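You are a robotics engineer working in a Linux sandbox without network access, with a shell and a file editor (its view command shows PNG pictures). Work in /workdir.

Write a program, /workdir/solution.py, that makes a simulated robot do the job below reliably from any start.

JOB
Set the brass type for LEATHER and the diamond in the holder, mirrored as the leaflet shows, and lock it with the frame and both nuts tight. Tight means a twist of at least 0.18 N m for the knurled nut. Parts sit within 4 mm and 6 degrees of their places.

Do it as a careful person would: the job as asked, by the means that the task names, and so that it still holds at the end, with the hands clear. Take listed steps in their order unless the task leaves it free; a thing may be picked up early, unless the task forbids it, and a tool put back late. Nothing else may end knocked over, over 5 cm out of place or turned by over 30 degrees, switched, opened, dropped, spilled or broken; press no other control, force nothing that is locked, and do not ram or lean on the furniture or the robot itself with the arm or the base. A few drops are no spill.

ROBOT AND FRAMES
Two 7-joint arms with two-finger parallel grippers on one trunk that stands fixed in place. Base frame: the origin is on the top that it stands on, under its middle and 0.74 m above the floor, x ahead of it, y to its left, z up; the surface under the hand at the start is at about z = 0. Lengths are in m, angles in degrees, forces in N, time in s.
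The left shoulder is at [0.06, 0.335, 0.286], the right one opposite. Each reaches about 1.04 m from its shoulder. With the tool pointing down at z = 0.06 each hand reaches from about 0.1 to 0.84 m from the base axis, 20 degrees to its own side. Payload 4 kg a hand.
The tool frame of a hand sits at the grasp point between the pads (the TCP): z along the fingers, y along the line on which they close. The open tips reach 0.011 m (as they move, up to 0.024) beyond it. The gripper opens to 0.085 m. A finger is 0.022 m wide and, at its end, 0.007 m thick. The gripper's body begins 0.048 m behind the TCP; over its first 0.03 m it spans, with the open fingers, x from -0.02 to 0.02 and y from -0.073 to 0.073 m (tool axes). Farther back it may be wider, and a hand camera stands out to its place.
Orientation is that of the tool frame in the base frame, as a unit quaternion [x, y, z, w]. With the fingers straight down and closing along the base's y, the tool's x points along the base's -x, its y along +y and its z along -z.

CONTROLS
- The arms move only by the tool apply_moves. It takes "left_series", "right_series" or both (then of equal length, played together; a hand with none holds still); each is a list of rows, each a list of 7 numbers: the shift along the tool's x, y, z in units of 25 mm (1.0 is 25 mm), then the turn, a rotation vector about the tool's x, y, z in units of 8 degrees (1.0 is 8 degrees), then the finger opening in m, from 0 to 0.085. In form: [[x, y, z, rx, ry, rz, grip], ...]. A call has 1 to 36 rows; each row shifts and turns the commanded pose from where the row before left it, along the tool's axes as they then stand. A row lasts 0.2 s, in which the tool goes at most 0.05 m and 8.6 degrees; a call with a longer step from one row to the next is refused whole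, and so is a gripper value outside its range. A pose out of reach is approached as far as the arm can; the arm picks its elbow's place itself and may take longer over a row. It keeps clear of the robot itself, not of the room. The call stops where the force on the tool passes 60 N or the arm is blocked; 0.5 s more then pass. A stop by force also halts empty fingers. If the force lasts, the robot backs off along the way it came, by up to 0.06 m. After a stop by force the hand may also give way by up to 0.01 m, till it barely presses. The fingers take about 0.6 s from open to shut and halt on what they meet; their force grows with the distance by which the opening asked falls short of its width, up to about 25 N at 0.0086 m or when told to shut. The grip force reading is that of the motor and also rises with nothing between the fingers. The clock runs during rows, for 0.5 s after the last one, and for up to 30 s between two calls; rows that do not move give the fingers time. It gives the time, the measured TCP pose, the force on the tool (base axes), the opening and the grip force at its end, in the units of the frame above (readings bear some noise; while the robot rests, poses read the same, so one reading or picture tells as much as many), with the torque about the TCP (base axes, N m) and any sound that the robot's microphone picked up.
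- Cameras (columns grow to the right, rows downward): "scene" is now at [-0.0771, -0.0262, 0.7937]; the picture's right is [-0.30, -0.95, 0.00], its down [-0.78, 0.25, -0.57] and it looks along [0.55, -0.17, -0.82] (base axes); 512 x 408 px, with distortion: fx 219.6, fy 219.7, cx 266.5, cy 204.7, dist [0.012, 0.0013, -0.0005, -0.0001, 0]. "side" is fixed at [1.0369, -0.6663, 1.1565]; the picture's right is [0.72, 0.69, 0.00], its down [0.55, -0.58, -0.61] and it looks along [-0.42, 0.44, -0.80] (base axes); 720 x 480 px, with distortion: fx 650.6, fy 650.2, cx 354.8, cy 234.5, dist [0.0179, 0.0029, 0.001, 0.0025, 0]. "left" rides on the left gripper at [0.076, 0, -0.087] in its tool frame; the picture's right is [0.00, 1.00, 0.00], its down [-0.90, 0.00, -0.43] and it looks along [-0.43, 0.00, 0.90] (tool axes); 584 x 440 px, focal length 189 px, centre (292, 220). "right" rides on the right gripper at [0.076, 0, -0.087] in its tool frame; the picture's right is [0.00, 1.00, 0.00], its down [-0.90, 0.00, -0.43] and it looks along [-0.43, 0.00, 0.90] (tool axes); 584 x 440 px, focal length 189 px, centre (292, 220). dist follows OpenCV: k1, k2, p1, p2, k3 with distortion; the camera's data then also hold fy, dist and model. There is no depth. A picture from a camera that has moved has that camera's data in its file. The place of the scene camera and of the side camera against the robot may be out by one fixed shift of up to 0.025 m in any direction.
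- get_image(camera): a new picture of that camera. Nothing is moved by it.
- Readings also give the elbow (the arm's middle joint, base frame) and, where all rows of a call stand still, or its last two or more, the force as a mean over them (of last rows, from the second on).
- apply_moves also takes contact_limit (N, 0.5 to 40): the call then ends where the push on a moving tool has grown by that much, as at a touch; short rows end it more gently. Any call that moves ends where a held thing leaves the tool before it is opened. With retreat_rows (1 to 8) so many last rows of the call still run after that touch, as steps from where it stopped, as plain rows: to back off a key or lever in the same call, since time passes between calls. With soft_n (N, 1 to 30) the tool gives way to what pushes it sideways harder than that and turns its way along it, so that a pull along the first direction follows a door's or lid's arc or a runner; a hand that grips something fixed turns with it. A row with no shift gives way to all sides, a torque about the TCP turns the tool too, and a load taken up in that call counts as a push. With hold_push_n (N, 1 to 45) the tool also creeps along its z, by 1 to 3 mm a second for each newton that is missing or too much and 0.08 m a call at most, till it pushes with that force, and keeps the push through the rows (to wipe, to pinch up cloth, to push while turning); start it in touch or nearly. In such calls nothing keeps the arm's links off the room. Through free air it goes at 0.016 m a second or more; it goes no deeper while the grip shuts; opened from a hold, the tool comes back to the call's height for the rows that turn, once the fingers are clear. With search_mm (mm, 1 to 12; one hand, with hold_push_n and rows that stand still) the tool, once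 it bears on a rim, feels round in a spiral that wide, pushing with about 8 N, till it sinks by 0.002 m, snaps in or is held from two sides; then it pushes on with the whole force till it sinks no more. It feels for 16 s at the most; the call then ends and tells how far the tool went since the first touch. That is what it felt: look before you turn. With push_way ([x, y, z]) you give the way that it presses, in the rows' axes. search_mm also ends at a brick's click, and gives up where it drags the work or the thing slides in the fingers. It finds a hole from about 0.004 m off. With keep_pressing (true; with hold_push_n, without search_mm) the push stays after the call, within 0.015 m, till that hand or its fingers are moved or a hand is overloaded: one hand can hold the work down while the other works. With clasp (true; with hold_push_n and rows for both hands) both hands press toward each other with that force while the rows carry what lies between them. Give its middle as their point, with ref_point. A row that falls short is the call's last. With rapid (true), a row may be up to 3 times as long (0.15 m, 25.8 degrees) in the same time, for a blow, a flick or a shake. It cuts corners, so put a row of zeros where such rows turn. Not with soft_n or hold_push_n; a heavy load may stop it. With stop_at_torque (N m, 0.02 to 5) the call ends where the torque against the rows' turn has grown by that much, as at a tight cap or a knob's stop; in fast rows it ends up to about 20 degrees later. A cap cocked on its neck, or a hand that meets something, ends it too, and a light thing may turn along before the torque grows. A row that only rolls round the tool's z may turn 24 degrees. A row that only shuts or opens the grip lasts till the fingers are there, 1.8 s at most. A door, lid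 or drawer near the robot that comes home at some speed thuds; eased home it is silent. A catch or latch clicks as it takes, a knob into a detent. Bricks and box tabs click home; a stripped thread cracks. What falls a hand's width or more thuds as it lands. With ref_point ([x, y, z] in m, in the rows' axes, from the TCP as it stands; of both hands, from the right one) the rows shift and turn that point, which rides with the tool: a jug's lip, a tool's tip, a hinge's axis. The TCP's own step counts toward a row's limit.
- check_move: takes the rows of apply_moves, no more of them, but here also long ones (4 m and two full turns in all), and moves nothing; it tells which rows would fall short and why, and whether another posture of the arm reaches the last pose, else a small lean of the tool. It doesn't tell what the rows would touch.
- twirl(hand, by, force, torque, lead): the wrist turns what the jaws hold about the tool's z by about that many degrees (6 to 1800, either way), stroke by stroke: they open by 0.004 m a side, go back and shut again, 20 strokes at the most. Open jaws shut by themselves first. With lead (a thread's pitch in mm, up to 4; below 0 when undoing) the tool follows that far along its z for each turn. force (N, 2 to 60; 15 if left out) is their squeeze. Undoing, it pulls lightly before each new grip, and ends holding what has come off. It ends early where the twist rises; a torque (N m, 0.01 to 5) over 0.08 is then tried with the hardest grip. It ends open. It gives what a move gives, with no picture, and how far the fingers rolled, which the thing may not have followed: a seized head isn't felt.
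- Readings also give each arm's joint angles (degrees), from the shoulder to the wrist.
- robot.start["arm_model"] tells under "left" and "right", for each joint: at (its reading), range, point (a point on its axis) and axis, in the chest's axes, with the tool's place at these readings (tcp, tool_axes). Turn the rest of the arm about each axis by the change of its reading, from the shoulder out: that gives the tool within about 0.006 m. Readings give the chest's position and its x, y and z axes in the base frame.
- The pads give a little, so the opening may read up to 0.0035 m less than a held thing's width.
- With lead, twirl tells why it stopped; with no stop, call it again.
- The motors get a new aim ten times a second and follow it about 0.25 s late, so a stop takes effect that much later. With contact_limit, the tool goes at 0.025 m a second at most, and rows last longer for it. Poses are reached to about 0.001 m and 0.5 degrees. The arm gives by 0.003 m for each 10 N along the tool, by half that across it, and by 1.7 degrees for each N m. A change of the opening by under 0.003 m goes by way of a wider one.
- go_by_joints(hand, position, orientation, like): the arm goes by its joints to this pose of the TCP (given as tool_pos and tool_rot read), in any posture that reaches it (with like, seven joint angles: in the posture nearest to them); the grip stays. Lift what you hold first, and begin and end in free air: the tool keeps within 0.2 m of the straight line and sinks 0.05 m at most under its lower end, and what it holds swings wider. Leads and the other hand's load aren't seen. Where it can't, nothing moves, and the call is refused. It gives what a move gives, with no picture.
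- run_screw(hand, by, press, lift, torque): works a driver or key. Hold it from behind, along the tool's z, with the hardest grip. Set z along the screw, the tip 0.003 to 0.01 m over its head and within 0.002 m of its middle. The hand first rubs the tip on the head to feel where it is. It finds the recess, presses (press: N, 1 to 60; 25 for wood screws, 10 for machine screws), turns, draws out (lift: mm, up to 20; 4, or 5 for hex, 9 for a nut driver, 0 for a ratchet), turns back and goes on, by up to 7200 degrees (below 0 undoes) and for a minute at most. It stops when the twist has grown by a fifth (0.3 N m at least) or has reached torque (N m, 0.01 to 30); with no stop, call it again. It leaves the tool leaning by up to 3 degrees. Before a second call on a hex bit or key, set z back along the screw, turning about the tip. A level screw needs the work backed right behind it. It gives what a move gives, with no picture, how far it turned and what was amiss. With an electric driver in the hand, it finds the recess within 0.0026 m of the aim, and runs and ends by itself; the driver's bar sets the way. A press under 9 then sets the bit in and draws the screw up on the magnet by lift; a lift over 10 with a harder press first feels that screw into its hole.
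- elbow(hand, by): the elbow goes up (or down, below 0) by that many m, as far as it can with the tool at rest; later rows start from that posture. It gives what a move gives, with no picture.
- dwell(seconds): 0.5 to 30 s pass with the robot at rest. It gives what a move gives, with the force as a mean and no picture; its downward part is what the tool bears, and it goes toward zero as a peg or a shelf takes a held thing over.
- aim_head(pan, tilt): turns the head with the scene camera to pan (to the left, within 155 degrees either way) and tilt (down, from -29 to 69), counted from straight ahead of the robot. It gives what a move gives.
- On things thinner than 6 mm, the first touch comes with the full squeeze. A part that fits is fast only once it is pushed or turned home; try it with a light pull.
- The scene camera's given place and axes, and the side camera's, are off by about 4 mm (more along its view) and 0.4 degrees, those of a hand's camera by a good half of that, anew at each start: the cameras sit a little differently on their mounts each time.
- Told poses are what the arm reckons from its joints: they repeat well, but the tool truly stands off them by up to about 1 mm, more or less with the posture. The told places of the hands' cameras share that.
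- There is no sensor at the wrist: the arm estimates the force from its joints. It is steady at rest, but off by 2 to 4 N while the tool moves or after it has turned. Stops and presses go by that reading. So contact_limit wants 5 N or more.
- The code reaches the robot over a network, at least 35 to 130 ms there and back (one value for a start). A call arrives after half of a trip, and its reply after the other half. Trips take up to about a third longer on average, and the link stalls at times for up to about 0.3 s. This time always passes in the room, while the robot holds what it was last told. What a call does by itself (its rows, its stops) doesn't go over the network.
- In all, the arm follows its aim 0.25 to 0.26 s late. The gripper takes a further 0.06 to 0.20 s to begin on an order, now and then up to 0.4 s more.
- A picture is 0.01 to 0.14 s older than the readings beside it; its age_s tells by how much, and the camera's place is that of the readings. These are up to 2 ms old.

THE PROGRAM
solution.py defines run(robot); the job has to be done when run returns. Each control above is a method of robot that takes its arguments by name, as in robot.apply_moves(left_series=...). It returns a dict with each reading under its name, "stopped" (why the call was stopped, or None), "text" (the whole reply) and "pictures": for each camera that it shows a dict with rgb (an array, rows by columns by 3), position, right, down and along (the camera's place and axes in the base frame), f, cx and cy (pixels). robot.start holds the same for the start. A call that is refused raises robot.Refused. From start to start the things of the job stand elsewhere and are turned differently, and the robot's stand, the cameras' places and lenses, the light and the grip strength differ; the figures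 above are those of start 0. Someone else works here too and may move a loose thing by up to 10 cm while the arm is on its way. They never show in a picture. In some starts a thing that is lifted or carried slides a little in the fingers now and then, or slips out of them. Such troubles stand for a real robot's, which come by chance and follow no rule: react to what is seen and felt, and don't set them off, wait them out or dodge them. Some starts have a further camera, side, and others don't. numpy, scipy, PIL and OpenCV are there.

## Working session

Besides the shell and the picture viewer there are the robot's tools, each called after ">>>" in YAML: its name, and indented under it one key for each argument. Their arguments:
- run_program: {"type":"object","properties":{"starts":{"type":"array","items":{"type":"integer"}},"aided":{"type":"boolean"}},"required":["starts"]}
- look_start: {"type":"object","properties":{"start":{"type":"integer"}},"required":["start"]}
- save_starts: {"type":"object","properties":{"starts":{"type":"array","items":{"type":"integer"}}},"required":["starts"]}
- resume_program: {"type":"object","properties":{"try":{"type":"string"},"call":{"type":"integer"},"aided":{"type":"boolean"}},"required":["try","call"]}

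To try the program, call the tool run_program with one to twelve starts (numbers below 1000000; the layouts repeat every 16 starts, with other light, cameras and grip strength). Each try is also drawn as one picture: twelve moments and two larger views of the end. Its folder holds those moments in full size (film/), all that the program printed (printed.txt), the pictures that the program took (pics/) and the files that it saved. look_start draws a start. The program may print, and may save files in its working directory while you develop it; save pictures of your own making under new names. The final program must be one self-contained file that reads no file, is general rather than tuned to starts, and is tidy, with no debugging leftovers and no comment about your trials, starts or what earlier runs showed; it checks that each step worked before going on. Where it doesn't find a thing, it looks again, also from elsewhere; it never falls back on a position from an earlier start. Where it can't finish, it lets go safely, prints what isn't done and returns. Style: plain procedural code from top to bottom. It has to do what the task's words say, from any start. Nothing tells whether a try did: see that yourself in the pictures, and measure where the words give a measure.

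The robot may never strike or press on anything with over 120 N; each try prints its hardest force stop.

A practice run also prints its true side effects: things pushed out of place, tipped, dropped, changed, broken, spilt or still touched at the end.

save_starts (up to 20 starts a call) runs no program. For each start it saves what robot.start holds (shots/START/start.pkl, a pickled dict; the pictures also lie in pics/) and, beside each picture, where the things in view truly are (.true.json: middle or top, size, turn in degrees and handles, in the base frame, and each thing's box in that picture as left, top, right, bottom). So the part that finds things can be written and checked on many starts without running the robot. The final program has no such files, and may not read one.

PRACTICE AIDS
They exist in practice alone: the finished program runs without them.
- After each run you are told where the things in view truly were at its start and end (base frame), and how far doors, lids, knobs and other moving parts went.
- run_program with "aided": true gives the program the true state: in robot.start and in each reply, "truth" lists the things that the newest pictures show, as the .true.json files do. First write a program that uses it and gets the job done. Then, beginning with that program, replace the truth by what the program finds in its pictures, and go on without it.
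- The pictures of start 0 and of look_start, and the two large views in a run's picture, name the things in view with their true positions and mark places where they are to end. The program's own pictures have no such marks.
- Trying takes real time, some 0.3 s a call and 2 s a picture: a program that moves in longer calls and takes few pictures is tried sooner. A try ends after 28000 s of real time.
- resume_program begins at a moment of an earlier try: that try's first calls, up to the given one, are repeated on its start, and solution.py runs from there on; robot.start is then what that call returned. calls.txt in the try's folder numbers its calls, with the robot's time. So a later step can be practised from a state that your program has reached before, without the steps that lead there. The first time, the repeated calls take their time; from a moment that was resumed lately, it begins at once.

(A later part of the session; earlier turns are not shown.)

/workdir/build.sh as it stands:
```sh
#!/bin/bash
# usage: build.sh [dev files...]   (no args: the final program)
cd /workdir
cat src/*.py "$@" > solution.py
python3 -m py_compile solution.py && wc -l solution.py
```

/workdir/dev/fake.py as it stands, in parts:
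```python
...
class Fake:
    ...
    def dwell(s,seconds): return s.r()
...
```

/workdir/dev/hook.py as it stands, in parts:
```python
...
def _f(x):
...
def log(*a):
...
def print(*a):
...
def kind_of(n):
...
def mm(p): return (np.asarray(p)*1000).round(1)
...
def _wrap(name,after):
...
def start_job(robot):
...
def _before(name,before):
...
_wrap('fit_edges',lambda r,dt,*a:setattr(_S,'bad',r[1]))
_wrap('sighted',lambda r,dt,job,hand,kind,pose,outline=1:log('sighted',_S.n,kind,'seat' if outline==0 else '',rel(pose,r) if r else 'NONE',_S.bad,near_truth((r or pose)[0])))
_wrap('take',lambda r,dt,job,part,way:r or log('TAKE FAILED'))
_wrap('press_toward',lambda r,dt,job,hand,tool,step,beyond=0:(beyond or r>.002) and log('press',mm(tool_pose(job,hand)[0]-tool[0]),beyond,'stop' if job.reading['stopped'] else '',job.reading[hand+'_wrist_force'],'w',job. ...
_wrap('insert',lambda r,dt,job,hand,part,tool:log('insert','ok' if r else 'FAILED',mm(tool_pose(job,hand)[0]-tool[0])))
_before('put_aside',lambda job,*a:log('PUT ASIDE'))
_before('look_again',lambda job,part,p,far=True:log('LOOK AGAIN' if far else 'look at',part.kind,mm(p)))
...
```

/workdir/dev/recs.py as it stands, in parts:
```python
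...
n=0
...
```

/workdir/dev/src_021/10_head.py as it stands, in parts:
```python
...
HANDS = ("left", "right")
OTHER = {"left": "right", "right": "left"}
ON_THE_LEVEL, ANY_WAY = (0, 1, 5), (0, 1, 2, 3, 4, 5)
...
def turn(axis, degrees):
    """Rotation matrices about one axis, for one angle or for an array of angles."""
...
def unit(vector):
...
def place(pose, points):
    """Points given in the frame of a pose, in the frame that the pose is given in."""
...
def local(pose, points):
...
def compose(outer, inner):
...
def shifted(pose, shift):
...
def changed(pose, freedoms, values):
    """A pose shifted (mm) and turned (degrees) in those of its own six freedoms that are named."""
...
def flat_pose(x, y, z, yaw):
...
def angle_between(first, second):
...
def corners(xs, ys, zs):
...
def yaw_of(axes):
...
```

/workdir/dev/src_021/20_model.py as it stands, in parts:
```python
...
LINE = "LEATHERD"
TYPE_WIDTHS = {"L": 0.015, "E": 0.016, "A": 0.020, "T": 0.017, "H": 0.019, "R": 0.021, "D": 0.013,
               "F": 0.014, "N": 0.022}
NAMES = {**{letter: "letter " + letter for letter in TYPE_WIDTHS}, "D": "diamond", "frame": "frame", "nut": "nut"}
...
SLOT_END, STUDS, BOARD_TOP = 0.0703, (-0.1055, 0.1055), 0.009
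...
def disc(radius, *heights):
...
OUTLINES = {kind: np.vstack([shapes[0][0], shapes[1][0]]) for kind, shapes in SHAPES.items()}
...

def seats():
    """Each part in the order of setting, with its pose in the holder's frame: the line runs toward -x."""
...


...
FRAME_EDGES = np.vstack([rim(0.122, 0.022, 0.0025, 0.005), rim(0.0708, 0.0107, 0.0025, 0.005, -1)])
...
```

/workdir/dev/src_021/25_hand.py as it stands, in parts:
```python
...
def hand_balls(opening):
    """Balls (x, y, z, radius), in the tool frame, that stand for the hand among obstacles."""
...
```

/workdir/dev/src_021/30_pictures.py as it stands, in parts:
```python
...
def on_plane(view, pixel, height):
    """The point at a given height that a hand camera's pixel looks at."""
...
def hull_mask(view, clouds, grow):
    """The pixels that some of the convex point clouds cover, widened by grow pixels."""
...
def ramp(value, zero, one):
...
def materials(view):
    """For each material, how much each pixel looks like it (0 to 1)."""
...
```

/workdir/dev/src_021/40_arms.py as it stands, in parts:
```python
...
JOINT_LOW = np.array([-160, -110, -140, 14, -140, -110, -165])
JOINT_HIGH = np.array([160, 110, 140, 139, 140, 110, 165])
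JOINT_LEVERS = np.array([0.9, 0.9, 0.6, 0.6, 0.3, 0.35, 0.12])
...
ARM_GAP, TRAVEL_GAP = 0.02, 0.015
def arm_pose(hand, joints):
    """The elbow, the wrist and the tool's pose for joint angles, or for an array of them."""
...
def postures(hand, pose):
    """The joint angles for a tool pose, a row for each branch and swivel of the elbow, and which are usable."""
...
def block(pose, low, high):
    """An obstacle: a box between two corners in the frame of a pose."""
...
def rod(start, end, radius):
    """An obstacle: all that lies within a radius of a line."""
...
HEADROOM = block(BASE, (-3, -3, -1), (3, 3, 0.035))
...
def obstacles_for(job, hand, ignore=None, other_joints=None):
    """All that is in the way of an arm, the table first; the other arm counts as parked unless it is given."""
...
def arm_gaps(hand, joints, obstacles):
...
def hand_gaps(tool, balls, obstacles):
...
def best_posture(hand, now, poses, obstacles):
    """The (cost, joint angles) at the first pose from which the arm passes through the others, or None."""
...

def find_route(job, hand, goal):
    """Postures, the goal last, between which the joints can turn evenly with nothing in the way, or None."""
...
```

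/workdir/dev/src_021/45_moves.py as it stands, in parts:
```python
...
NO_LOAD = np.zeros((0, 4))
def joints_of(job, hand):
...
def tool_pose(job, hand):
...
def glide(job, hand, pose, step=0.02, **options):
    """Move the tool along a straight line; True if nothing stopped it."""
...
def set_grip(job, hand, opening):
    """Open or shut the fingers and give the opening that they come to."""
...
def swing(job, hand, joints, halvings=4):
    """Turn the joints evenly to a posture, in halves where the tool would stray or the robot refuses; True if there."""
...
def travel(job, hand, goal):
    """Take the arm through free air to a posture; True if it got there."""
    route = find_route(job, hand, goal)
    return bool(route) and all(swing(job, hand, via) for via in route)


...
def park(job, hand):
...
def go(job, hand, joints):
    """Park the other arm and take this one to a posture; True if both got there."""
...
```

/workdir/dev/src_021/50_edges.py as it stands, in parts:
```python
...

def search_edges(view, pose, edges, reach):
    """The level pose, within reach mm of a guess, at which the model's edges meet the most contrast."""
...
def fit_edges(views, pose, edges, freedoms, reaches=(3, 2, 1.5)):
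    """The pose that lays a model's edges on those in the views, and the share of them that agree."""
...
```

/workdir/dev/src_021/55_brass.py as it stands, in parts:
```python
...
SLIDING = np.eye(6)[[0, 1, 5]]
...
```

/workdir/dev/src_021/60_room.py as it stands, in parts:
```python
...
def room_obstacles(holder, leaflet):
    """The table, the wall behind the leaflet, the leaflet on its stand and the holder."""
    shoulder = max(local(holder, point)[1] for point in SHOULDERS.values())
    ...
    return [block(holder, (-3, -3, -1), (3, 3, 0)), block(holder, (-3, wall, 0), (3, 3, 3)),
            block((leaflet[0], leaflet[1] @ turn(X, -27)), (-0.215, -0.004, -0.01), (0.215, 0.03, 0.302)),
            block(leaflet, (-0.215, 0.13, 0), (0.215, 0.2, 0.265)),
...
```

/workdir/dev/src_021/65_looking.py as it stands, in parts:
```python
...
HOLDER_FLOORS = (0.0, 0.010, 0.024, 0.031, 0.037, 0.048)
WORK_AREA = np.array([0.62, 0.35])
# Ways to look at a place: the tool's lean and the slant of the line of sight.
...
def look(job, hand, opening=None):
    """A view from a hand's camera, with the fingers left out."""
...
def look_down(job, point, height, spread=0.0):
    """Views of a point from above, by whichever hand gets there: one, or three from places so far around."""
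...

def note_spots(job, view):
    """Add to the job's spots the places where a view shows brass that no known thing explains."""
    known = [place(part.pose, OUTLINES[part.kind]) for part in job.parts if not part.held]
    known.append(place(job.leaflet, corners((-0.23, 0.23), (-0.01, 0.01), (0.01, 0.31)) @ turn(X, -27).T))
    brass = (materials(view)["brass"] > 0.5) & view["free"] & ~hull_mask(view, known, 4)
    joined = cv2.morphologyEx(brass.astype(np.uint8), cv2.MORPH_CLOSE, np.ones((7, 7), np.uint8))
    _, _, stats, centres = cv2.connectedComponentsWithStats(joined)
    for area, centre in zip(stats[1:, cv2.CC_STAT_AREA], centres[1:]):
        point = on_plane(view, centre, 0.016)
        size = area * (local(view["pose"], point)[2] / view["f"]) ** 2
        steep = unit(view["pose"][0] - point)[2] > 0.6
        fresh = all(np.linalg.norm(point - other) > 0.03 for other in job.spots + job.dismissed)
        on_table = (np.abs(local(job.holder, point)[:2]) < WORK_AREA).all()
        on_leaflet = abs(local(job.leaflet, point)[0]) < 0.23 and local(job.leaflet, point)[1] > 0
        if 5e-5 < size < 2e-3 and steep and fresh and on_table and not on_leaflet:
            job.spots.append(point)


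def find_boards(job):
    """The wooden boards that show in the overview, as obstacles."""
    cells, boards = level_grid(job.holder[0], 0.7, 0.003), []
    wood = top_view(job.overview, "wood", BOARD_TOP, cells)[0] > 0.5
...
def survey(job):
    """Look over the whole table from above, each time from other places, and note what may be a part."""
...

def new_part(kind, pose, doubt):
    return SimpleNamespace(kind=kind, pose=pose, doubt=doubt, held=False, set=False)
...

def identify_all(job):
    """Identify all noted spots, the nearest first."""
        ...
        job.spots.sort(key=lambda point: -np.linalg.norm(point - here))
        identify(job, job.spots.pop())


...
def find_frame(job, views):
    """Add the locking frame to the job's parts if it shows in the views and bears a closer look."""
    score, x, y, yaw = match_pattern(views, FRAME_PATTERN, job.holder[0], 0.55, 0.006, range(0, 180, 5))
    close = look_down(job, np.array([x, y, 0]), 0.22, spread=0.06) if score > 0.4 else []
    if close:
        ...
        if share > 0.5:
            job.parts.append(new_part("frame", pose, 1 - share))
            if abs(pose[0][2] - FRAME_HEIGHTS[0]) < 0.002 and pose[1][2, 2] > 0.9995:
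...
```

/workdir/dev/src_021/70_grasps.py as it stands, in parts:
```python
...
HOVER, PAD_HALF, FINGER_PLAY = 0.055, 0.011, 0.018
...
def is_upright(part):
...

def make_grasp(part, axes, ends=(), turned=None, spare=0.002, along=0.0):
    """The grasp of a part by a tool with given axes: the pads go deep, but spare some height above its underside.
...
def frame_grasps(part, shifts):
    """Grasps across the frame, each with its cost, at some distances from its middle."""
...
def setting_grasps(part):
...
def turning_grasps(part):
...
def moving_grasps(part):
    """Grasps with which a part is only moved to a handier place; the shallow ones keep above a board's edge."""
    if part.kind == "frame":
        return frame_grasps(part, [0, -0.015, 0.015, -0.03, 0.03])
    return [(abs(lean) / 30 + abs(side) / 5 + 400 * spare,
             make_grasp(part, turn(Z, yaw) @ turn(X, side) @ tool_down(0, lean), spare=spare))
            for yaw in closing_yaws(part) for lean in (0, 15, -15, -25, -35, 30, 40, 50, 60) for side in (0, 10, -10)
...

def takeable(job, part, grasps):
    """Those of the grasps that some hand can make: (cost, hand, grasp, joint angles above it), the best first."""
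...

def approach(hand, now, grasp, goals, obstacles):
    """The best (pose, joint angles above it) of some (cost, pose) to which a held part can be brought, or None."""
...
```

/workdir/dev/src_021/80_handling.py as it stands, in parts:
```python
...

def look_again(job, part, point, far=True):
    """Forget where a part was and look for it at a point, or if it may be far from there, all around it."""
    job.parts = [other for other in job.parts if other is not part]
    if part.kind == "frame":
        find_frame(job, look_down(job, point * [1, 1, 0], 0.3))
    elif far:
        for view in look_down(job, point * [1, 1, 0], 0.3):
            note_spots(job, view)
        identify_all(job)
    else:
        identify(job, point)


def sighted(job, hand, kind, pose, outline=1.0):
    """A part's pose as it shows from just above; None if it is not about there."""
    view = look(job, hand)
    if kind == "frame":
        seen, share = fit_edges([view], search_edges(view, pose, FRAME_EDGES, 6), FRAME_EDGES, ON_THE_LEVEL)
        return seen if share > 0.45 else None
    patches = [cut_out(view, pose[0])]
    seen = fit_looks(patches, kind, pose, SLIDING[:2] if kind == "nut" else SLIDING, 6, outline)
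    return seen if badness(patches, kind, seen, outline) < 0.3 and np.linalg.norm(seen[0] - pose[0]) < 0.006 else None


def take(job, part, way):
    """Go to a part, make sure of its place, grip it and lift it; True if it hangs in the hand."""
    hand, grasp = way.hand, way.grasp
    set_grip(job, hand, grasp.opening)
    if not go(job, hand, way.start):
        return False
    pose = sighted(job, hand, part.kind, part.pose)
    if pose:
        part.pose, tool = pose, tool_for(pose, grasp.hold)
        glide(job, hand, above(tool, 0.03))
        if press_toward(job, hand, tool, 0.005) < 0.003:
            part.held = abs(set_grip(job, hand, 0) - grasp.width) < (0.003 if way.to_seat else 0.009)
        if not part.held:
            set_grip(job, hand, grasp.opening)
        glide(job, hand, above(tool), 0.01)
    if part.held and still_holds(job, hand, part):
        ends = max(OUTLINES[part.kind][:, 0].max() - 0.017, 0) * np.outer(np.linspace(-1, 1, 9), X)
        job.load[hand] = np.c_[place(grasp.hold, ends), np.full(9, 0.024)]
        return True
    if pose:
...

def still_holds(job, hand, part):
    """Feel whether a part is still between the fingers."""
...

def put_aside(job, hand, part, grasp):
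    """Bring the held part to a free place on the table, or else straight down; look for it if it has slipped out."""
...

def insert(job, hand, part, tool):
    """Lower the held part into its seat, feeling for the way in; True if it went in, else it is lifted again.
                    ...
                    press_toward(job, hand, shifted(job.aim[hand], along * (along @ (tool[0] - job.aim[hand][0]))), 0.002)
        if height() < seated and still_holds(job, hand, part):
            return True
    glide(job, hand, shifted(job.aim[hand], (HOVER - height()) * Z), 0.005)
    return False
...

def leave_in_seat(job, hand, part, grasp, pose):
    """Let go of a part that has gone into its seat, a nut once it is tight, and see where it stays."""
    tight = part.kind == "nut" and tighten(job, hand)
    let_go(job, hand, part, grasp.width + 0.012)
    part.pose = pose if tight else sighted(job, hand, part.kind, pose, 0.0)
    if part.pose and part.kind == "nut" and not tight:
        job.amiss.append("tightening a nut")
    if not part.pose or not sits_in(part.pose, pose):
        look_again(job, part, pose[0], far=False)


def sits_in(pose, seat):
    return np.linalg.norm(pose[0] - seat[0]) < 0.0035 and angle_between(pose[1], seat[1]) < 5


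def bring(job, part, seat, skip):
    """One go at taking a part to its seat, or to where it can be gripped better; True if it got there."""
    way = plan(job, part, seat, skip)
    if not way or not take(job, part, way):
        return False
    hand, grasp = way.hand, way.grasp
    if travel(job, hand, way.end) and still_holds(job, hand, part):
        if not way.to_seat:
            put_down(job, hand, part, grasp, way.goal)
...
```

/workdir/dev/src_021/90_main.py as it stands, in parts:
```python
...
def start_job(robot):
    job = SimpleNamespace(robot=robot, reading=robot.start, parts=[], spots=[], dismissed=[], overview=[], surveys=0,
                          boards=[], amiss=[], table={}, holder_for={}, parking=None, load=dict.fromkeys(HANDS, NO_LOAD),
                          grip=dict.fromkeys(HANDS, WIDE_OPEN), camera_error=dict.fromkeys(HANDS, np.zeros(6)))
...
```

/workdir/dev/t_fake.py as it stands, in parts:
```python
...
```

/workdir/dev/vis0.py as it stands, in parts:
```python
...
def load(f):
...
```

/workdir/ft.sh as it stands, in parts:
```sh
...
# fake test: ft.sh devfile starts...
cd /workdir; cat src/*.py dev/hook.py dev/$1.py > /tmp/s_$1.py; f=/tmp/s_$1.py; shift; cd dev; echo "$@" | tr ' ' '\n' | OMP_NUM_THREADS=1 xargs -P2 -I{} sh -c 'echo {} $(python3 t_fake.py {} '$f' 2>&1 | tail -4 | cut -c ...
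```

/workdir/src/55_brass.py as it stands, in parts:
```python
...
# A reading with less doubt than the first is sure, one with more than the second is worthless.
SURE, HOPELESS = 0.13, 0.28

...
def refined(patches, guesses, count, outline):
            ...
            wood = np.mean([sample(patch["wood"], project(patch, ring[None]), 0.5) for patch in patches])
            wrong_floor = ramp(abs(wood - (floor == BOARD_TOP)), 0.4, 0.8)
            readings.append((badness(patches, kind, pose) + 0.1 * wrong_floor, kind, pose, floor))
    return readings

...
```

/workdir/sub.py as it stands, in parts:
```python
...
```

```bash
cd /workdir; python3 - <<'E'
from sub import *
# --- recognition prior
sub('55_brass','''            wrong_floor = ramp(abs(wood - (floor == BOARD_TOP)), 0.4, 0.8)
            readings.append((badness(patches, kind, pose) + 0.1 * wrong_floor, kind, pose, floor))
''','''            unlikely = 0.1 * ramp(abs(wood - (floor == BOARD_TOP)), 0.4, 0.8) + 0.02 * (abs(pose[1][2, 2]) < 0.9)
            readings.append((badness(patches, kind, pose) + unlikely, kind, pose, floor))
''')
sub('55_brass','SURE, HOPELESS = 0.13, 0.28','SURE, HOPELESS = 0.14, 0.28')

# --- model
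cut('20_model','def seats','def rim','''def line_seats():
    """Each type with its pose in the holder's frame: the line runs toward -x."""
    widths = np.array([TYPE_WIDTHS[letter] for letter in LINE])
    middles = SLOT_END - np.cumsum(widths + 0.0003) + widths / 2
    middles[[0, -1]] += -0.001, 0.0006
    return [(letter, flat_pose(x, 0, 0.036, 0)) for letter, x in zip(LINE, middles)]


# The parts in the order of setting, and the least turn after which a part is as before.
SEATS = line_seats() + [("frame", flat_pose(0, 0, 0.0345, 0))] + [("nut", flat_pose(x, 0, 0.048, 0)) for x in STUDS]
PERIODS = {**dict.fromkeys(TYPE_WIDTHS, 360), "H": 180, "N": 180, "D": 180, "frame": 180, "nut": 1}


def aligned(kind, pose, axes):
    """Of the poses that are all the same to a part, the one that is turned least from some axes."""
    return changed(pose, [5], -PERIODS[kind] * round(yaw_of(axes.T @ pose[1]) / PERIODS[kind]))


def sits_in(kind, pose, seat):
    return np.linalg.norm(pose[0] - seat[0]) < 0.0035 and angle_between(aligned(kind, pose, seat[1])[1], seat[1]) < 5


''')

# --- routes
cut('40_arms','def find_route',None,'''def exposure(job, hand, joints):
    """How high up, and how far out toward the table's edge, a held part would be in some postures."""
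    where = local(job.holder, arm_pose(hand, joints)[2][0])
    return np.maximum(where[..., 2] - 0.12, 0) + np.maximum((np.abs(where[..., :2]) - [0.5, 0.22]).max(-1), 0)


def find_route(job, hand, goal):
    """Postures, the goal last, between which the joints can turn evenly with nothing in the way, or None.

    A part is carried as low, and as far from the table's edge, as may be.
    """
    start, obstacles = joints_of(job, hand), obstacles_for(job, hand, None, joints_of(job, OTHER[hand]))
    balls = np.vstack([hand_balls(job.reading[hand + "_width"]), job.load[hand]])

    def room(joints):
        tool = arm_pose(hand, joints)[2]
        return np.stack([arm_gaps(hand, joints, obstacles), hand_gaps(tool, balls, obstacles),
                         hand_gaps(tool, balls, [HEADROOM])], -1)

    def free(first, second):
        way = np.linspace(first, second, int(np.radians(np.abs(second - first)) @ JOINT_LEVERS / 0.025) + 3)
        return (room(way[1::5]) > least).all() and (room(way) > least).all()

    def cost(first, second):
        turns = np.abs(second - first).max(-1)
        risk = exposure(job, hand, np.linspace(first, second, 6)).max(0) if len(job.load[hand]) else 0
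        return turns + 20 * (turns > 0) + 600 * risk

    least = np.minimum(TRAVEL_GAP, room(np.array([start, goal])).min(0) - 0.003)
    if free(start, goal):
        return [goal]
    draw = np.random.default_rng(0)
    vias = list(start + draw.uniform(0, 1, (150, 1)) * (goal - start)
                + draw.normal(0, 1, (150, 7)) * draw.uniform(3, 45, (150, 1)))
    for end, rise in itertools.product((start, (start + goal) / 2, goal), (0.03, 0.06, 0.1, 0.15, 0.3)):
        joints, usable = postures(hand, shifted(arm_pose(hand, end)[2], rise * Z))
        vias += sorted(joints[usable], key=lambda via: np.abs(via - end).sum())[:1]
    vias = np.clip(vias, JOINT_LOW, JOINT_HIGH)
    vias = vias[room(vias).min(1) > TRAVEL_GAP]
    leaving, arriving = vias[[free(start, via) for via in vias]], vias[[free(via, goal) for via in vias]]
    costs = cost(start, leaving)[:, None] + cost(leaving[:, None], arriving) + cost(arriving, goal)
    for row, column in zip(*np.unravel_index(np.argsort(costs.ravel())[:300], costs.shape)):
        if free(leaving[row], arriving[column]):
            return [leaving[row], arriving[column], goal]
    return None
''')
sub('45_moves','''    route = find_route(job, hand, goal)
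    return bool(route) and all(swing(job, hand, via) for via in route)
''','''    route = find_route(job, hand, goal)
    return bool(route) and all(np.abs(via - joints_of(job, hand)).max() < 0.5 or swing(job, hand, via) for via in route)
''')
sub('60_room','"""The table, the wall behind the leaflet, the leaflet on its stand and the holder."""','"""The table with its far corners, the wall behind the leaflet, the leaflet on its stand and the holder."""')
sub('60_room','''            block((leaflet[0]''','''            block(holder, (-1, wall - 0.17, 0), (-0.5, wall, 0.13)), block(holder, (0.5, wall - 0.17, 0), (1, wall, 0.13)),
            block((leaflet[0]''')

# --- looking
sub('65_looking','WORK_AREA = np.array([0.62, 0.35])','WORK_AREA, HOLDER_AREA = np.array([0.7, 0.4]), np.array([0.145, 0.05])')
cut('65_looking','def note_spots','def find_boards','''def note_spots(job, view):
    """Add to the job's spots the places where a view shows brass that no known thing explains."""
    known = [place(part.pose, OUTLINES[part.kind]) for part in job.parts if not part.held and part.kind != "frame"]
    known.append(place(job.leaflet, corners((-0.22, 0.22), (-0.01, 0.01), (0.01, 0.31)) @ turn(X, -27).T))
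    brass = (materials(view)["brass"] > 0.5) & view["free"] & ~hull_mask(view, known, 4)
    joined = cv2.morphologyEx(brass.astype(np.uint8), cv2.MORPH_CLOSE, np.ones((9, 9), np.uint8))
    _, _, stats, centres = cv2.connectedComponentsWithStats(joined)
    for area, centre in zip(stats[1:, cv2.CC_STAT_AREA], centres[1:]):
        point = on_plane(view, centre, 0.016)
        if on_holder(job, on_plane(view, centre, 0.036)):
            point = on_plane(view, centre, 0.036)
        size = area * (local(view["pose"], point)[2] / view["f"]) ** 2
        steep = unit(view["pose"][0] - point)[2] > 0.6
        fresh = all(np.linalg.norm(point - other) > 0.03 for other in job.spots + job.dismissed)
        on_table = (np.abs(local(job.holder, point)[:2]) < WORK_AREA).all()
        on_leaflet = abs(local(job.leaflet, point)[0]) < 0.22 and local(job.leaflet, point)[1] > 0
        if 5e-5 < size < 3e-3 and steep and fresh and on_table and not on_leaflet:
            job.spots.append(point)


''')
sub('65_looking','def note_spots','''def on_holder(job, point):
    return (np.abs(local(job.holder, point)[:2]) < HOLDER_AREA).all()


def note_spots''')
cut('65_looking','def new_part','def identify_all','''def new_part(job, kind, pose, doubt):
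    if kind in TYPE_WIDTHS and pose[1][2, 2] > 0.9:
        pose = aligned(kind, pose, job.holder[1])
    job.parts.append(SimpleNamespace(kind=kind, pose=pose, doubt=doubt, held=False))


def forget(job, parts):
    job.parts = [part for part in job.parts if not any(part is other for other in parts)]


def hide_neighbours(job, view, point):
    """Leave the known brass parts out of a view, but for any that is right at a point."""
    known = [place(part.pose, OUTLINES[part.kind]) for part in job.parts
             if part.kind != "frame" and np.linalg.norm(part.pose[0] - point) > 0.005]
    return dict(view, free=view["free"] & (~hull_mask(view, known, 1) | hull_mask(view, [point + disc(0.008, 0)], 0)))


def identify(job, point):
    """Look closely at a spot and add the brass part that is there, if any, to the job's parts."""
    views = look_down(job, point, 0.155, spread=0.08)
    floors = HOLDER_FLOORS if on_holder(job, point) else (0.0, BOARD_TOP)
    readings = recognise([hide_neighbours(job, view, point) for view in views], point, floors)
    doubt, kind, pose, _ = readings[0] if readings else (1, None, None, None)
    if doubt > HOPELESS or any(np.linalg.norm(part.pose[0] - pose[0]) < 0.008 for part in job.parts):
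        job.dismissed.append(point)
        return
    new_part(job, kind, pose, doubt)
    for view in views:
        note_spots(job, view)


''')
sub('65_looking','''        identify(job, job.spots.pop())
''','''        spot = job.spots.pop()
        if all(np.linalg.norm(part.pose[0] - spot) > 0.014 for part in job.parts if part.kind != "frame"):
            identify(job, spot)
''')
sub('65_looking','job.parts.append(new_part("frame", pose, 1 - share))','new_part(job, "frame", pose, 1 - share)')
sub('65_looking','0.22, spread=0.06','0.27, spread=0.06')

# --- grasps
sub('70_grasps','''    """Grasps with which a part is only moved to a handier place; the shallow ones keep above a board's edge."""
    if part.kind == "frame":
        return frame_grasps(part, [0, -0.015, 0.015, -0.03, 0.03])
    return [(''','''    """Grasps with which a part is only moved to a handier place; the shallow ones keep above a board's edge."""
    if part.kind == "frame":
        return frame_grasps(part, [0, -0.015, 0.015, -0.03, 0.03])
    return setting_grasps(part) + [
            (''')
cut('70_grasps','def approach',None,'''def approach(job, hand, now, grasp, goals, obstacles):
    """The best of some (cost, pose) to bring a held part to: (cost, pose, joint angles above it), or None."""
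    found = []
    for cost, pose in goals:
        tool = tool_for(pose, grasp.hold)
        posture = best_posture(hand, now, [shifted(tool, HOVER * Z), tool], obstacles)
        if posture:
            way = np.linspace(now, posture[1], 12)
            dip = max(0.06 - arm_pose(hand, way)[2][0][:, 2].min(), 0)
            cost += posture[0] + abs(posture[1][6]) / 100 + 10 * (exposure(job, hand, way).max() + dip)
            found.append((cost, pose, posture[1]))
    return min(found, key=lambda each: each[0], default=None)


def seat_goals(job, hand, kind, seat):
    """The poses in which a part may go into its seat; a type's pads have to keep off its neighbour."""
    yaws = {"nut": range(0, 360, 30), "frame": (0, 180)}.get(kind, (0,))
    return [(0, compose(job.holder_for[hand], changed(seat, [5], yaw))) for yaw in yaws]


def room_to_rest(job, part, grasp, pose, obstacles):
    """Whether a part at a pose, and the hand that lets go of it, are clear of all things, known or not."""
    things = obstacles[1:] + [rod(spot * [1, 1, 0], spot, 0.016) for spot in job.spots + job.dismissed]
    outline = OUTLINES[part.kind]
    body = np.c_[np.linspace(outline.min(0), outline.max(0), 7) * X, np.full(7, 0.04)]
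    hand = hand_balls(grasp.opening)
    return hand_gaps(pose, body, things) > 0 and hand_gaps(tool_for(pose, grasp.hold), hand, things) > 0.01


def resting_goals(job, part, grasp, obstacles):
    """Poses on the bare table near the holder in which a held part can be put down for a new grasp."""
    stance = np.eye(3) if is_upright(part) else part.pose[1] if grasp.turned is None else grasp.turned
    goals = []
    for x, y in itertools.product((0, -0.06, 0.06, -0.12, 0.12, -0.2), (-0.11, -0.16, -0.21, 0.1)):
        if len(goals) < 50:
            middle = place(job.holder, (x, y, -(OUTLINES[part.kind] @ stance[2]).min()))
            poses = [(middle, turn(Z, yaw) @ stance) for yaw in range(0, 360, 30)]
            goals += [(2 * np.hypot(x, y), pose) for pose in poses if room_to_rest(job, part, grasp, pose, obstacles)]
    return goals


def plan(job, part, seat, skip):
    """How to take a part and where to bring it: to its seat if it has one, else upright, else to a handier place.

    So many of the best ways as skip says are passed over, as long as there are others.
    """
    ways = []
    for grasps_for in (setting_grasps, turning_grasps, moving_grasps)[0 if seat else 1:]:
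        to_seat, found = grasps_for is setting_grasps, []
        for cost, hand, grasp, joints in takeable(job, part, grasps_for(part))[:12]:
            obstacles = obstacles_for(job, hand, part)
            goals = seat_goals(job, hand, part.kind, seat) if to_seat else resting_goals(job, part, grasp, obstacles)
            end = approach(job, hand, joints, grasp, goals, obstacles)
            if end:
                found.append(SimpleNamespace(part=part, hand=hand, grasp=grasp, to_seat=to_seat, start=joints,
                                             cost=cost + end[0], goal=end[1], end=end[2]))
        ways += sorted(found, key=lambda way: way.cost)
        if len(ways) > skip:
            break
    return ways[skip % len(ways)] if ways else None
''')

# --- handling
cut('80_handling','def look_again','def still_holds','''def look_again(job, part, point, far=True):
    """Forget where a part was and look for it at a point, or if it may be far from there, all around it."""
    forget(job, [part])
    job.dismissed = [spot for spot in job.dismissed if np.linalg.norm(spot[:2] - point[:2]) > 0.12]
    views = look_down(job, point * [1, 1, 0], 0.3, spread=0.08) if far or part.kind == "frame" else []
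    for view in views:
        note_spots(job, view)
    if part.kind == "frame":
        find_frame(job, views)
    elif not far:
        identify(job, point)
    identify_all(job)


def sighted(job, view, kind, pose, in_seat=False):
    """A part's pose as it shows in one view; None if it is not about there. In the line only a type's face shows."""
    if kind == "frame":
        guess = pose if in_seat else search_edges(view, pose, FRAME_EDGES, 6)
        seen, share = fit_edges([view], guess, FRAME_EDGES, (1, 5) if in_seat else ON_THE_LEVEL)
        return seen if share > 0.45 else None
    patches, outline = [cut_out(hide_neighbours(job, view, pose[0]), pose[0])], float(not in_seat)
    if not patches[0]:
        return None
    seen = fit_looks(patches, kind, pose, SLIDING[:2] if kind == "nut" else SLIDING, 6, outline)
    if badness(patches, kind, seen, outline) > (0.11 if in_seat else 0.3) or np.linalg.norm(seen[0] - pose[0]) > 0.007:
        return None
    return seen if pose[1][2, 2] > 0.9 else pose


def take(job, way):
    """Go to a part, make sure of its place, grip it and lift it; True if it hangs in the hand."""
    part, hand, grasp = way.part, way.hand, way.grasp
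    set_grip(job, hand, grasp.opening)
    if not go(job, hand, way.start):
        return False
    pose = sighted(job, look(job, hand), part.kind, part.pose)
    if pose:
        part.pose, tool = pose, tool_for(pose, grasp.hold)
        glide(job, hand, above(tool, 0.03))
        if press_toward(job, hand, tool, 0.005) < 0.003:
            part.held = abs(set_grip(job, hand, 0) - grasp.width) < (0.003 if way.to_seat else 0.009)
        if not part.held:
            set_grip(job, hand, grasp.opening)
        glide(job, hand, above(tool), 0.01)
    if still_holds(job, hand, part):
        ends = max(OUTLINES[part.kind][:, 0].max() - 0.017, 0) * np.outer(np.linspace(-1, 1, 9), X)
        job.load[hand] = np.c_[place(grasp.hold, ends), np.full(9, 0.024)]
        return True
    if pose:
        glide(job, hand, above(tool))
    look_again(job, part, part.pose[0])
    return False


''')
cut('80_handling','def put_aside','def insert','''def free_below(job, hand, part, grasp, pose):
    """Look whether the place that the held part hangs over is still free."""
    view = look(job, hand)
    view["free"] &= ~hull_mask(view, [place(compose(view["tool"], grasp.hold), OUTLINES[part.kind])], 10)
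    note_spots(job, view)
    return room_to_rest(job, part, grasp, pose, obstacles_for(job, hand))


def put_aside(job, hand, part, grasp):
    """Bring the held part to a free place on the table and say so; else put it straight down, or look for it."""
    for _ in range(3):
        if still_holds(job, hand, part):
            obstacles = obstacles_for(job, hand)
            goals = resting_goals(job, part, grasp, obstacles)
            end = approach(job, hand, joints_of(job, hand), grasp, goals, obstacles)
            if (end and travel(job, hand, end[2]) and still_holds(job, hand, part)
                    and free_below(job, hand, part, grasp, end[1])):
                put_down(job, hand, part, grasp, end[1])
                return True
    if still_holds(job, hand, part):
        hanging = compose(job.aim[hand], grasp.hold)
        put_down(job, hand, part, grasp, shifted(hanging, -place(hanging, OUTLINES[part.kind])[:, 2].min() * Z))
    else:
        look_again(job, part, (part.pose[0] + 3 * tool_pose(job, hand)[0]) / 4)
    return False


''')
sub('80_handling','''        if height() < seated and still_holds(job, hand, part):
            return True
''','''        in_line = not aside.any() or abs(along @ (tool_pose(job, hand)[0] - tool[0])) < 0.003
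        if height() < seated and in_line and still_holds(job, hand, part):
            return True
''')
cut('80_handling','def leave_in_seat',None,'''def leave_in_seat(job, hand, part, grasp, pose):
    """Let go of a part that has gone into its seat, a nut once it is tight; True if it stays there."""
    tight = part.kind == "nut" and tighten(job, hand)
    let_go(job, hand, part, grasp.width + 0.012)
    part.pose = pose
    seen = pose if tight else sighted(job, look(job, hand), part.kind, pose, in_seat=True)
    if not seen or not sits_in(part.kind, seen, pose):
        look_again(job, part, pose[0], far=False)
        return False
    part.pose, part.loose = seen, part.kind == "nut" and not tight
    return True


def bring(job, way):
    """One go at taking a part to its seat, or to where it can be gripped better; True if it got there."""
    part, hand, grasp = way.part, way.hand, way.grasp
    if not take(job, way):
        return False
    if (way.to_seat and travel(job, hand, way.end) and still_holds(job, hand, part)
            and insert(job, hand, part, tool_for(way.goal, grasp.hold))):
        return leave_in_seat(job, hand, part, grasp, way.goal)
    return put_aside(job, hand, part, grasp) and not way.to_seat
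''')
sub('80_handling','''    part.pose, part.loose = seen, part.kind == "nut" and not tight
''','''    part.pose = seen
''')
sub('80_handling','''    tight = part.kind == "nut" and tighten(job, hand)
''','''    tight = part.tight = part.kind == "nut" and tighten(job, hand)
''')
sub('65_looking','doubt=doubt, held=False)','doubt=doubt, held=False, tight=False)')

# --- main
sub('90_main','boards=[], amiss=[], ','boards=[], ')
cut('90_main','def search',None,'''def seated(job):
    """The parts that are in their seats, in the order of setting and up to the first gap."""
    done = []
    for kind, seat in SEATS:
        sitting = [part for part in job.parts if part.kind == kind
                   and any(sits_in(kind, part.pose, compose(holder, seat)) for holder in job.holder_for.values())]
        if not sitting:
            break
        done.append(sitting[0])
    return done


def loose(job):
    done = seated(job)
    return [part for part in job.parts if not any(part is other for other in done)]


def search(job, afresh):
    """Look over the table for the parts that are not known yet, or afresh for all that are not set."""
    if afresh:
        forget(job, loose(job))
    survey(job)
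    if all(part.kind != "frame" for part in job.parts):
        find_frame(job, job.overview)
    identify_all(job)


def check_line(job):
    """Look whether the types still stand in their seats, and identify whatever else lies on the holder."""
    done = seated(job)
    if 0 < len(done) <= len(LINE) and not any(part.kind == "frame" for part in strays(job)):
        views = look_down(job, job.holder[0], 0.21, spread=0.05)
        forget(job, [part for part in done
                     if views and not any(sighted(job, view, part.kind, part.pose, in_seat=True) for view in views)])
        job.dismissed = [spot for spot in job.dismissed if not on_holder(job, spot)]
        for view in views:
            note_spots(job, view)
        identify_all(job)


def strays(job):
    """The parts that lie on the holder out of their seats or their turn, in the order in which they can be cleared."""
    found = [part for part in loose(job) if any(on_holder(job, point) for point in place(part.pose, part_line(part)))]
    return sorted(found, key=lambda part: (part.kind != "frame", local(job.holder, part.pose[0])[0]))


def candidates(job, kind):
    """The loose parts of a kind, the surest first; failing an upright type, the lying ones nearest to its width."""
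    sure = [part for part in loose(job) if part.kind == kind and (is_upright(part) or kind not in TYPE_WIDTHS)]
    if sure or kind not in TYPE_WIDTHS:
        return sorted(sure, key=lambda part: part.doubt)
    lying = [part for part in loose(job) if part.kind in TYPE_WIDTHS and not is_upright(part)]
    return sorted(lying, key=lambda part: abs(TYPE_WIDTHS[part.kind] - TYPE_WIDTHS[kind]))


def next_way(job, skip):
    """What to take next and how: a stray on the holder, the part for the next seat, or one that hems these in."""
    kind, seat = SEATS[len(seated(job))]
    astray = strays(job)
    wanted = astray or candidates(job, kind)
    tasks = [(part, seat if part.kind == kind and len(astray) < 2 else None) for part in wanted]
    tasks += [(other, None) for part in wanted for other in loose(job)
              if other is not part and np.linalg.norm(place(part.pose, part_line(part)) - other.pose[0], axis=1).min() < 0.05]
    return next((way for task in tasks if (way := plan(job, *task, skip))), None)


def work(job):
    """Fill the seats in their order, for as long as that makes headway."""
    most = goes = failures = searches = 0
    while most < len(SEATS) and goes < 20 and searches < 4:
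        way = next_way(job, failures // 2)
        if way:
            failures = 0 if bring(job, way) else failures + 1
            if failures or way.to_seat and len(seated(job)) == len(LINE):
                check_line(job)
        else:
            search(job, afresh=searches > 0)
        goes, searches = goes + 1, searches + (not way)
        if len(seated(job)) > most:
            most, goes, failures, searches = len(seated(job)), 0, 0, 0


def run(robot):
    job = start_job(robot)
    if not prepare(job):
        print("Nothing is done: the holder and the leaflet were not found.")
        return
    work(job)
    for hand in job.hands:
        park(job, hand)
    done = seated(job)
    missing = ["setting the " + NAMES[kind] for kind, _ in SEATS[len(done):]]
    missing += ["tightening a nut" for part in done if part.kind == "nut" and not part.tight]
    print("Not done: " + ", ".join(missing) if missing else "Done: the type is set and locked.")
''')
sub('70_grasps','def make_grasp','''def part_line(part):
    """Points along the length of a part, in its own frame; those of a small part all lie at its middle."""
    return np.outer(np.linspace(-1, 1, 9), X) * 0.105 * (part.kind == "frame")


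def make_grasp''')
sub('80_handling','''        ends = max(OUTLINES[part.kind][:, 0].max() - 0.017, 0) * np.outer(np.linspace(-1, 1, 9), X)
        job.load[hand] = np.c_[place(grasp.hold, ends), np.full(9, 0.024)]
''','''        job.load[hand] = np.c_[place(grasp.hold, part_line(part)), np.full(9, 0.024)]
''')
sub('70_grasps','''    outline = OUTLINES[part.kind]
    body = np.c_[np.linspace(outline.min(0), outline.max(0), 7) * X, np.full(7, 0.04)]
    hand = hand_balls(grasp.opening)
''','''    body, hand = np.c_[part_line(part), np.full(9, 0.05)], hand_balls(grasp.opening)
''')
E
cat > dev/e13.py <<'E'
def run(robot):
    job=start_job(robot);find_room(job);job.holder_for={h:job.holder for h in HANDS}
    T=[t for t in robot.start['truth'] if kind_of(t['name']) in OUTLINES];o=[]
    for t in T:
        k=kind_of(t['name']);R=turn(Z,t['yaw'])@(np.eye(3) if t['tilt']<5 else turn(X,180) if t['tilt']>170 else turn(Y,90))
        z=t['centre'][2];fl=.009 if z>.015 else 0;p=(np.r_[t['centre'][:2],fl-(OUTLINES[k]@R[2]).min() if k!='frame' else .0235],R)
        new_part(job,k,p,0)
    for t in robot.start['truth']:
        if t['name'] in ('type board','frame rest'): job.boards.append(block(flat_pose(*t['centre'][:2],0,t['yaw']),(-t['size'][0]/2-.003,-t['size'][1]/2-.003,0),(t['size'][0]/2+.003,t['size'][1]/2+.003,.008)))
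    for h in HANDS: park(job,h)
    for kind,seat in SEATS:
        for part in [p for p in loose(job) if p.kind==kind][:1]:
            s=kind+':'
            for i in range(4):
                w=plan(job,part,seat,0)
                if w is None: s+='NONE'+_f(mm(part.pose[0]).round());break
                tool=tool_for(part.pose,w.grasp.hold);lean=np.degrees(np.arcsin(tool[1][2,0]));s+=w.hand[0]+(f'{lean:.0f}' if abs(lean)>1 else '')
                set_grip(job,w.hand,w.grasp.opening)
                if not go(job,w.hand,w.start): s+='NOGO'
                job.load[w.hand]=np.c_[place(w.grasp.hold, part_line(part)), np.full(9, 0.024)];part.held=True
                route=find_route(job,w.hand,w.end)
                if route:
                    e=max(exposure(job,w.hand,np.linspace(a,b,12)).max() for a,b in itertools.pairwise([joints_of(job,w.hand)]+route))
                    if e>0.025: s+=f'^{e*100:.0f}'
                if not travel(job,w.hand,w.end): s+='NOTRAVEL'
                part.pose=w.goal;part.held=False;job.load[w.hand]=NO_LOAD
                if w.to_seat: break
                s+='>'
            o.append(s)
    _b.print(*o)
E
python3 - <<'E'
import sys;sys.path.insert(0,'/workdir')
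from sub import *
sub('./dev/hook.py',"lambda r,dt,job,hand,kind,pose,outline=1:log('sighted',_S.n,kind,'seat' if outline==0 else ''","lambda r,dt,job,view,kind,pose,in_seat=False:log('sighted',view['n'],kind,'seat' if in_seat else ''")
sub('./dev/hook.py',"lambda r,dt,job,part,way:r or","lambda r,dt,job,way:r or")
sub('./dev/hook.py',"_before('put_aside',lambda job,*a:log('PUT ASIDE'))","_wrap('free_below',lambda r,dt,job,*a:r or log('NOT FREE',_S.n,[mm(s) for s in job.spots]))\n_before('check_line',lambda job:log('check_line',len(seated(job))))\n_before('search',lambda job,afresh:log('search',afresh))\n_wrap('bring',lambda r,dt,job,way:r or log('BRING FAILED'))")
E
cat ft.sh | tail -1; time ./ft.sh e13 0 1 2 3 4 5 6 7 8 9 10 11 12 13 14 15
```

```text
cd /workdir; cat src/*.py dev/hook.py dev/$1.py > /tmp/s_$1.py; f=/tmp/s_$1.py; shift; cd dev; echo "$@" | tr ' ' '\n' | OMP_NUM_THREADS=1 xargs -P2 -I{} sh -c 'echo {} $(python3 t_fake.py {} '$f' 2>&1 | tail -4 | cut -c1-200)'
0 L:r E:l^3 A:r T:r H:r E:r R:r D:r frame:l50 nut:l nut:r40>r cpu 8.700181722640991
1 L:r E:l A:r T:r H:r E:r R:r D:r frame:r-15 nut:r15>r nut:r40>r cpu 11.433704376220703
3 L:l E:r A:l T:r H:r E:r R:r D:l frame:l35^5 nut:l nut:r cpu 2.4088497161865234
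2 L:l E:r A:r^3 T:l H:r E:r R:r-15>r D:r frame:l50 nut:r nut:r cpu 7.309717655181885
4 L:r-15>r-33>r E:l A:r T:r>r H:r E:r R:l D:r frame:r35 nut:r nut:r15>r cpu 17.83516240119934
6 L:r E:l A:r T:l H:r E:r R:r D:l frame:r-15 nut:r nut:r cpu 6.04326057434082
5 L:r-15>r-33>r E:r A:r-15>r T:r H:r E:r-35>r R:l D:l-15>r frame:r-15 nut:r nut:r40>r cpu 27.4573655128479
7 L:l E:r A:r-35>l-33^3>r T:r H:r E:r R:r40^4>r D:r frame:r35 nut:l nut:r cpu 12.292819023132324
8 L:l^16>r E:r A:r-35>r T:r H:l E:r R:r D:l frame:r-15 nut:r nut:r cpu 11.612009763717651
10 L:l E:l A:l T:l H:l E:l R:l D:l-35>l-25>l-25>l-25> frame:l-15 nut:l nut:l cpu 13.015475034713745
9 L:r-26>r E:r A:r T:r H:l E:r R:r D:r frame:r42 nut:r50>l-26>r nut:r50>r>r>r> cpu 26.26084065437317
11 L:r E:r A:r>r-26>r T:r H:l-35>r E:r R:r^3 D:r-40^3>r frame:r42 nut:l nut:r40>r cpu 20.376612424850464
12 L:r E:r A:r T:r H:r E:r^5 R:r D:r-35>r frame:r42 nut:r nut:r50>r cpu 12.906456708908081
13 L:r E:r A:r T:r H:r E:r R:l D:l frame:r35^3 nut:r nut:r cpu 2.5341131687164307
14 L:r E:l A:r T:r H:r E:r R:r D:r frame:r42 nut:r nut:r cpu 4.194741249084473
15 L:r E:r-25^5>r A:r T:r H:l E:r>r R:r D:r frame:r-15 nut:r-15>r nut:r cpu 14.556286096572876
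real	1m49.594s
user	3m21.078s
sys	0m4.604s
```

```bash
cd /workdir; python3 - <<'E'
from sub import *
cut('70_grasps','def takeable',None,'''def takeable(job, part, grasps, pose):
    """Those of the grasps that some hand can make with a part at a pose: (cost, hand, grasp, joint angles above it)."""
    found = []
    for hand in job.hands:
        obstacles = obstacles_for(job, hand, part)
        for cost, grasp in grasps:
            reach = reach_for(job, hand, tool_for(pose, grasp.hold), grasp.opening, obstacles)
            if reach:
                found.append((cost + reach[0] + 3 * (hand != job.hands[0]), hand, grasp, reach[1]))
    return sorted(found, key=lambda choice: choice[0])


def approaches(job, hand, now, grasp, goals, obstacles):
    """Those of some (cost, pose) to which a held part can be brought: (cost, pose, joint angles above it)."""
    found, balls = [], hand_balls(grasp.width)
    for cost, pose in goals:
        tool = tool_for(pose, grasp.hold)
        posture = best_posture(hand, now, [shifted(tool, HOVER * Z), tool], obstacles)
        if posture:
            way = np.linspace(now, posture[1], 12)
            gap = min(hand_gaps(arm_pose(hand, way)[2], balls, obstacles).min(), arm_gaps(hand, way, obstacles).min())
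            cost += posture[0] + abs(posture[1][6]) / 100 + 10 * exposure(job, hand, way).max() + 3 * ramp(gap, 0.01, -0.05)
            found.append((cost, pose, posture[1]))
    return sorted(found, key=lambda each: each[0])


def seat_goals(job, hand, kind, seat):
    """The poses in which a part may go into its seat; a type's pads have to keep off its neighbour."""
    yaws = {"nut": range(0, 360, 30), "frame": (0, 180)}.get(kind, (0,))
    return [(0, compose(job.holder_for[hand], changed(seat, [5], yaw))) for yaw in yaws]


def room_to_rest(job, part, grasp, pose, obstacles):
    """Whether a part at a pose, and the hand that lets go of it, are clear of all things, known or not."""
    things = obstacles[1:] + [rod(spot * [1, 1, 0], spot, 0.016) for spot in job.spots + job.dismissed]
    body, hand = np.c_[part_line(part), np.full(9, 0.05)], hand_balls(grasp.opening)
    return hand_gaps(pose, body, things) > 0 and hand_gaps(tool_for(pose, grasp.hold), hand, things) > 0.01


def resting_goals(job, part, grasp, obstacles):
    """Poses on the bare table near the holder in which a held part can be put down for a new grasp."""
    stance = np.eye(3) if is_upright(part) else part.pose[1] if grasp.turned is None else grasp.turned
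    goals = []
    for x, y in itertools.product((0, -0.06, 0.06, -0.12, 0.12, -0.2), (-0.11, -0.16, -0.21, 0.1)):
        if len(goals) < 60:
            middle = place(job.holder, (x, y, -(OUTLINES[part.kind] @ stance[2]).min()))
            poses = [(middle, turn(Z, yaw) @ stance) for yaw in range(0, 360, 30)]
            goals += [(2 * np.hypot(x, y), pose) for pose in poses if room_to_rest(job, part, grasp, pose, obstacles)]
    return goals


def ways_for(job, part, pose, grasps, seat):
    """Ways to take a part from a pose and bring it to its seat, or without one to the table; the best first."""
    ways = []
    for cost, hand, grasp, joints in takeable(job, part, grasps, pose)[:12]:
        obstacles = obstacles_for(job, hand, part)
        goals = seat_goals(job, hand, part.kind, seat) if seat else resting_goals(job, part, grasp, obstacles)
        ways += [SimpleNamespace(part=part, hand=hand, grasp=grasp, to_seat=bool(seat), start=joints, cost=cost + more,
                                 goal=goal, end=end)
                 for more, goal, end in approaches(job, hand, joints, grasp, goals, obstacles)[:1]]
    return sorted(ways, key=lambda way: way.cost)


def handy(job, part, pose):
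    """Whether a part that is put down at a pose can go on from there: to a seat for its kind, or to be turned up."""
    there = SimpleNamespace(kind=part.kind, pose=pose)
    if not is_upright(there):
        return len(takeable(job, part, turning_grasps(there), pose)) > 1
    seats = [seat for kind, seat in SEATS if kind == part.kind]
    return not seats or bool(ways_for(job, part, pose, setting_grasps(there)[:60], seats[-1]))


def plan(job, part, seat, skip):
    """How to take a part and where to bring it: to its seat if it has one, else upright, else to a handier place.

    So many of the best ways as skip says are passed over, as long as there are others.
    """
    ways = ways_for(job, part, part.pose, setting_grasps(part), seat) if seat else []
    for grasps_for in (turning_grasps, moving_grasps):
        if len(ways) <= skip:
            ways += ways_for(job, part, part.pose, grasps_for(part), None)
    return ways[skip % len(ways)] if ways else None
''')
sub('80_handling','''            end = approach(job, hand, joints_of(job, hand), grasp, goals, obstacles)
''','''            ends = approaches(job, hand, joints_of(job, hand), grasp, goals, obstacles)
            end = next((end for end in ends if handy(job, part, end[1])), ends and ends[0])
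''')
sub('./dev/e13.py','''                route=find_route''','''                if not w.to_seat:
                    ob=obstacles_for(job,w.hand);ends=approaches(job,w.hand,joints_of(job,w.hand),w.grasp,resting_goals(job,part,w.grasp,ob),ob)
                    i=next((i for i,e in enumerate(ends) if handy(job,part,e[1])),-1);s+=f'#{i}' if i else '';_,w.goal,w.end=ends[max(i,0)]
                route=find_route''')
E
time ./ft.sh e13 0 1 2 3 4 5 6 7 8 9 10 11 12 13 14 15
```

```text
0 L:r E:l^3 A:r T:r H:r E:r R:r D:r frame:l50 nut:l nut:r40>r cpu 10.354735851287842
1 L:r E:l A:r T:r H:r E:r R:r D:r frame:r-15 nut:r15>r nut:r40>r cpu 14.202553987503052
3 L:l E:r A:l T:r H:r E:r R:r D:l frame:l35^5 nut:l nut:r cpu 2.595856189727783
2 L:l E:r A:r^3 T:l H:r E:r R:r-25>r D:r frame:l50 nut:r nut:r cpu 10.049005031585693
4 L:r-15>r-33>r E:l A:r T:r>r H:r E:r R:l D:r frame:r35 nut:r nut:r15>r cpu 22.301791429519653
6 L:r E:l A:r T:l H:r E:r R:r D:l frame:r-15 nut:r nut:r cpu 7.015357971191406
5 L:r-15>r-33>r E:r A:r-15>r T:r H:r E:r-35>r R:l D:l-15>r frame:r-15 nut:r nut:r40>r cpu 36.30110812187195
7 L:l E:r A:r-35>l-33>r T:r H:r E:r R:r40^4>r D:r frame:r35 nut:l nut:r cpu 17.228989839553833
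8 L:r-35#8>r E:r A:r-35>r T:r H:l E:r R:r D:l frame:r-15 nut:r nut:r cpu 16.33685541152954
10 L:l E:l A:l T:l H:l E:l R:l D:l-35#1>l frame:l-15 nut:l nut:r cpu 7.5820276737213135
9 L:r-26>r E:r A:r T:r H:l E:r R:r D:r frame:r42 nut:r50>l-26^3>r nut:r50>r-26>r cpu 25.325814485549927
12 L:r E:r A:r T:r H:r E:r^5 R:r D:r-35>r frame:r42 nut:r nut:r50>r cpu 16.342625856399536
11 L:r E:r A:r>r-26>r T:r H:l-35>r E:r R:r^3 D:r57>r frame:r42 nut:l nut:r40>r cpu 26.144045114517212
13 L:r E:r A:r T:r H:r E:r R:l D:l frame:r35^3 nut:r nut:r cpu 2.8127377033233643
14 L:r E:l A:r T:r H:r E:r R:r D:r frame:r42 nut:r nut:r cpu 4.648460626602173
15 L:r E:r-35^5>r A:r T:r H:l E:r>r R:r D:r frame:r-15 nut:r-15>r nut:r cpu 19.24857473373413
real	2m11.838s
user	4m0.461s
sys	0m4.981s
```

```bash
cd /workdir; python3 - <<'E'
from sub import *
sub('70_grasps','setting_grasps(there)[:60]','setting_grasps(there)')
sub('80_handling','for end in ends if handy','for end in ends[:24] if handy')
E
cat > dev/chaos.py <<'E'


_CH=SimpleNamespace(rng=None,n={'type':0,'frame':0,'nut':0})
_P={'type':(0.3,3),'frame':(1.0,3),'nut':(0.6,2)}
_travel=travel
def travel(job,hand,goal):
    held=[p for p in job.parts if p.held]
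    if _CH.rng is None: _CH.rng=np.random.default_rng(int(abs(job.holder[0][0])*1e9)%100000)
    if held and len(job.load[hand]):
        k=held[0].kind if held[0].kind in ('frame','nut') else 'type';r=_CH.rng
        if r.random()<_P[k][0] and _CH.n[k]<_P[k][1]:
            _CH.n[k]+=1;ph=r.choice(['start','mid','end'],p=[.25,.3,.45] if k=='frame' else [.1,.15,.75])
            route=find_route(job,hand,goal) or []
            if ph=='end':
                _travel(job,hand,goal)
                if r.random()<.6: glide(job,hand,shifted(job.aim[hand],np.r_[r.normal(0,.008,2),0]))
            if ph=='mid' and route:
                q=joints_of(job,hand);swing(job,hand,q+(route[0]-q)*r.uniform(.2,.9))
            set_grip(job,hand,job.reading[hand+'_width']+.02);job.robot.dwell(seconds=1.0);set_grip(job,hand,0)
            log('CHAOS drop',held[0].kind,ph,mm(tool_pose(job,hand)[0]))
            return False
    return _travel(job,hand,goal)
E
./build.sh dev/hook.py dev/chaos.py
```

```text
1722 solution.py
```

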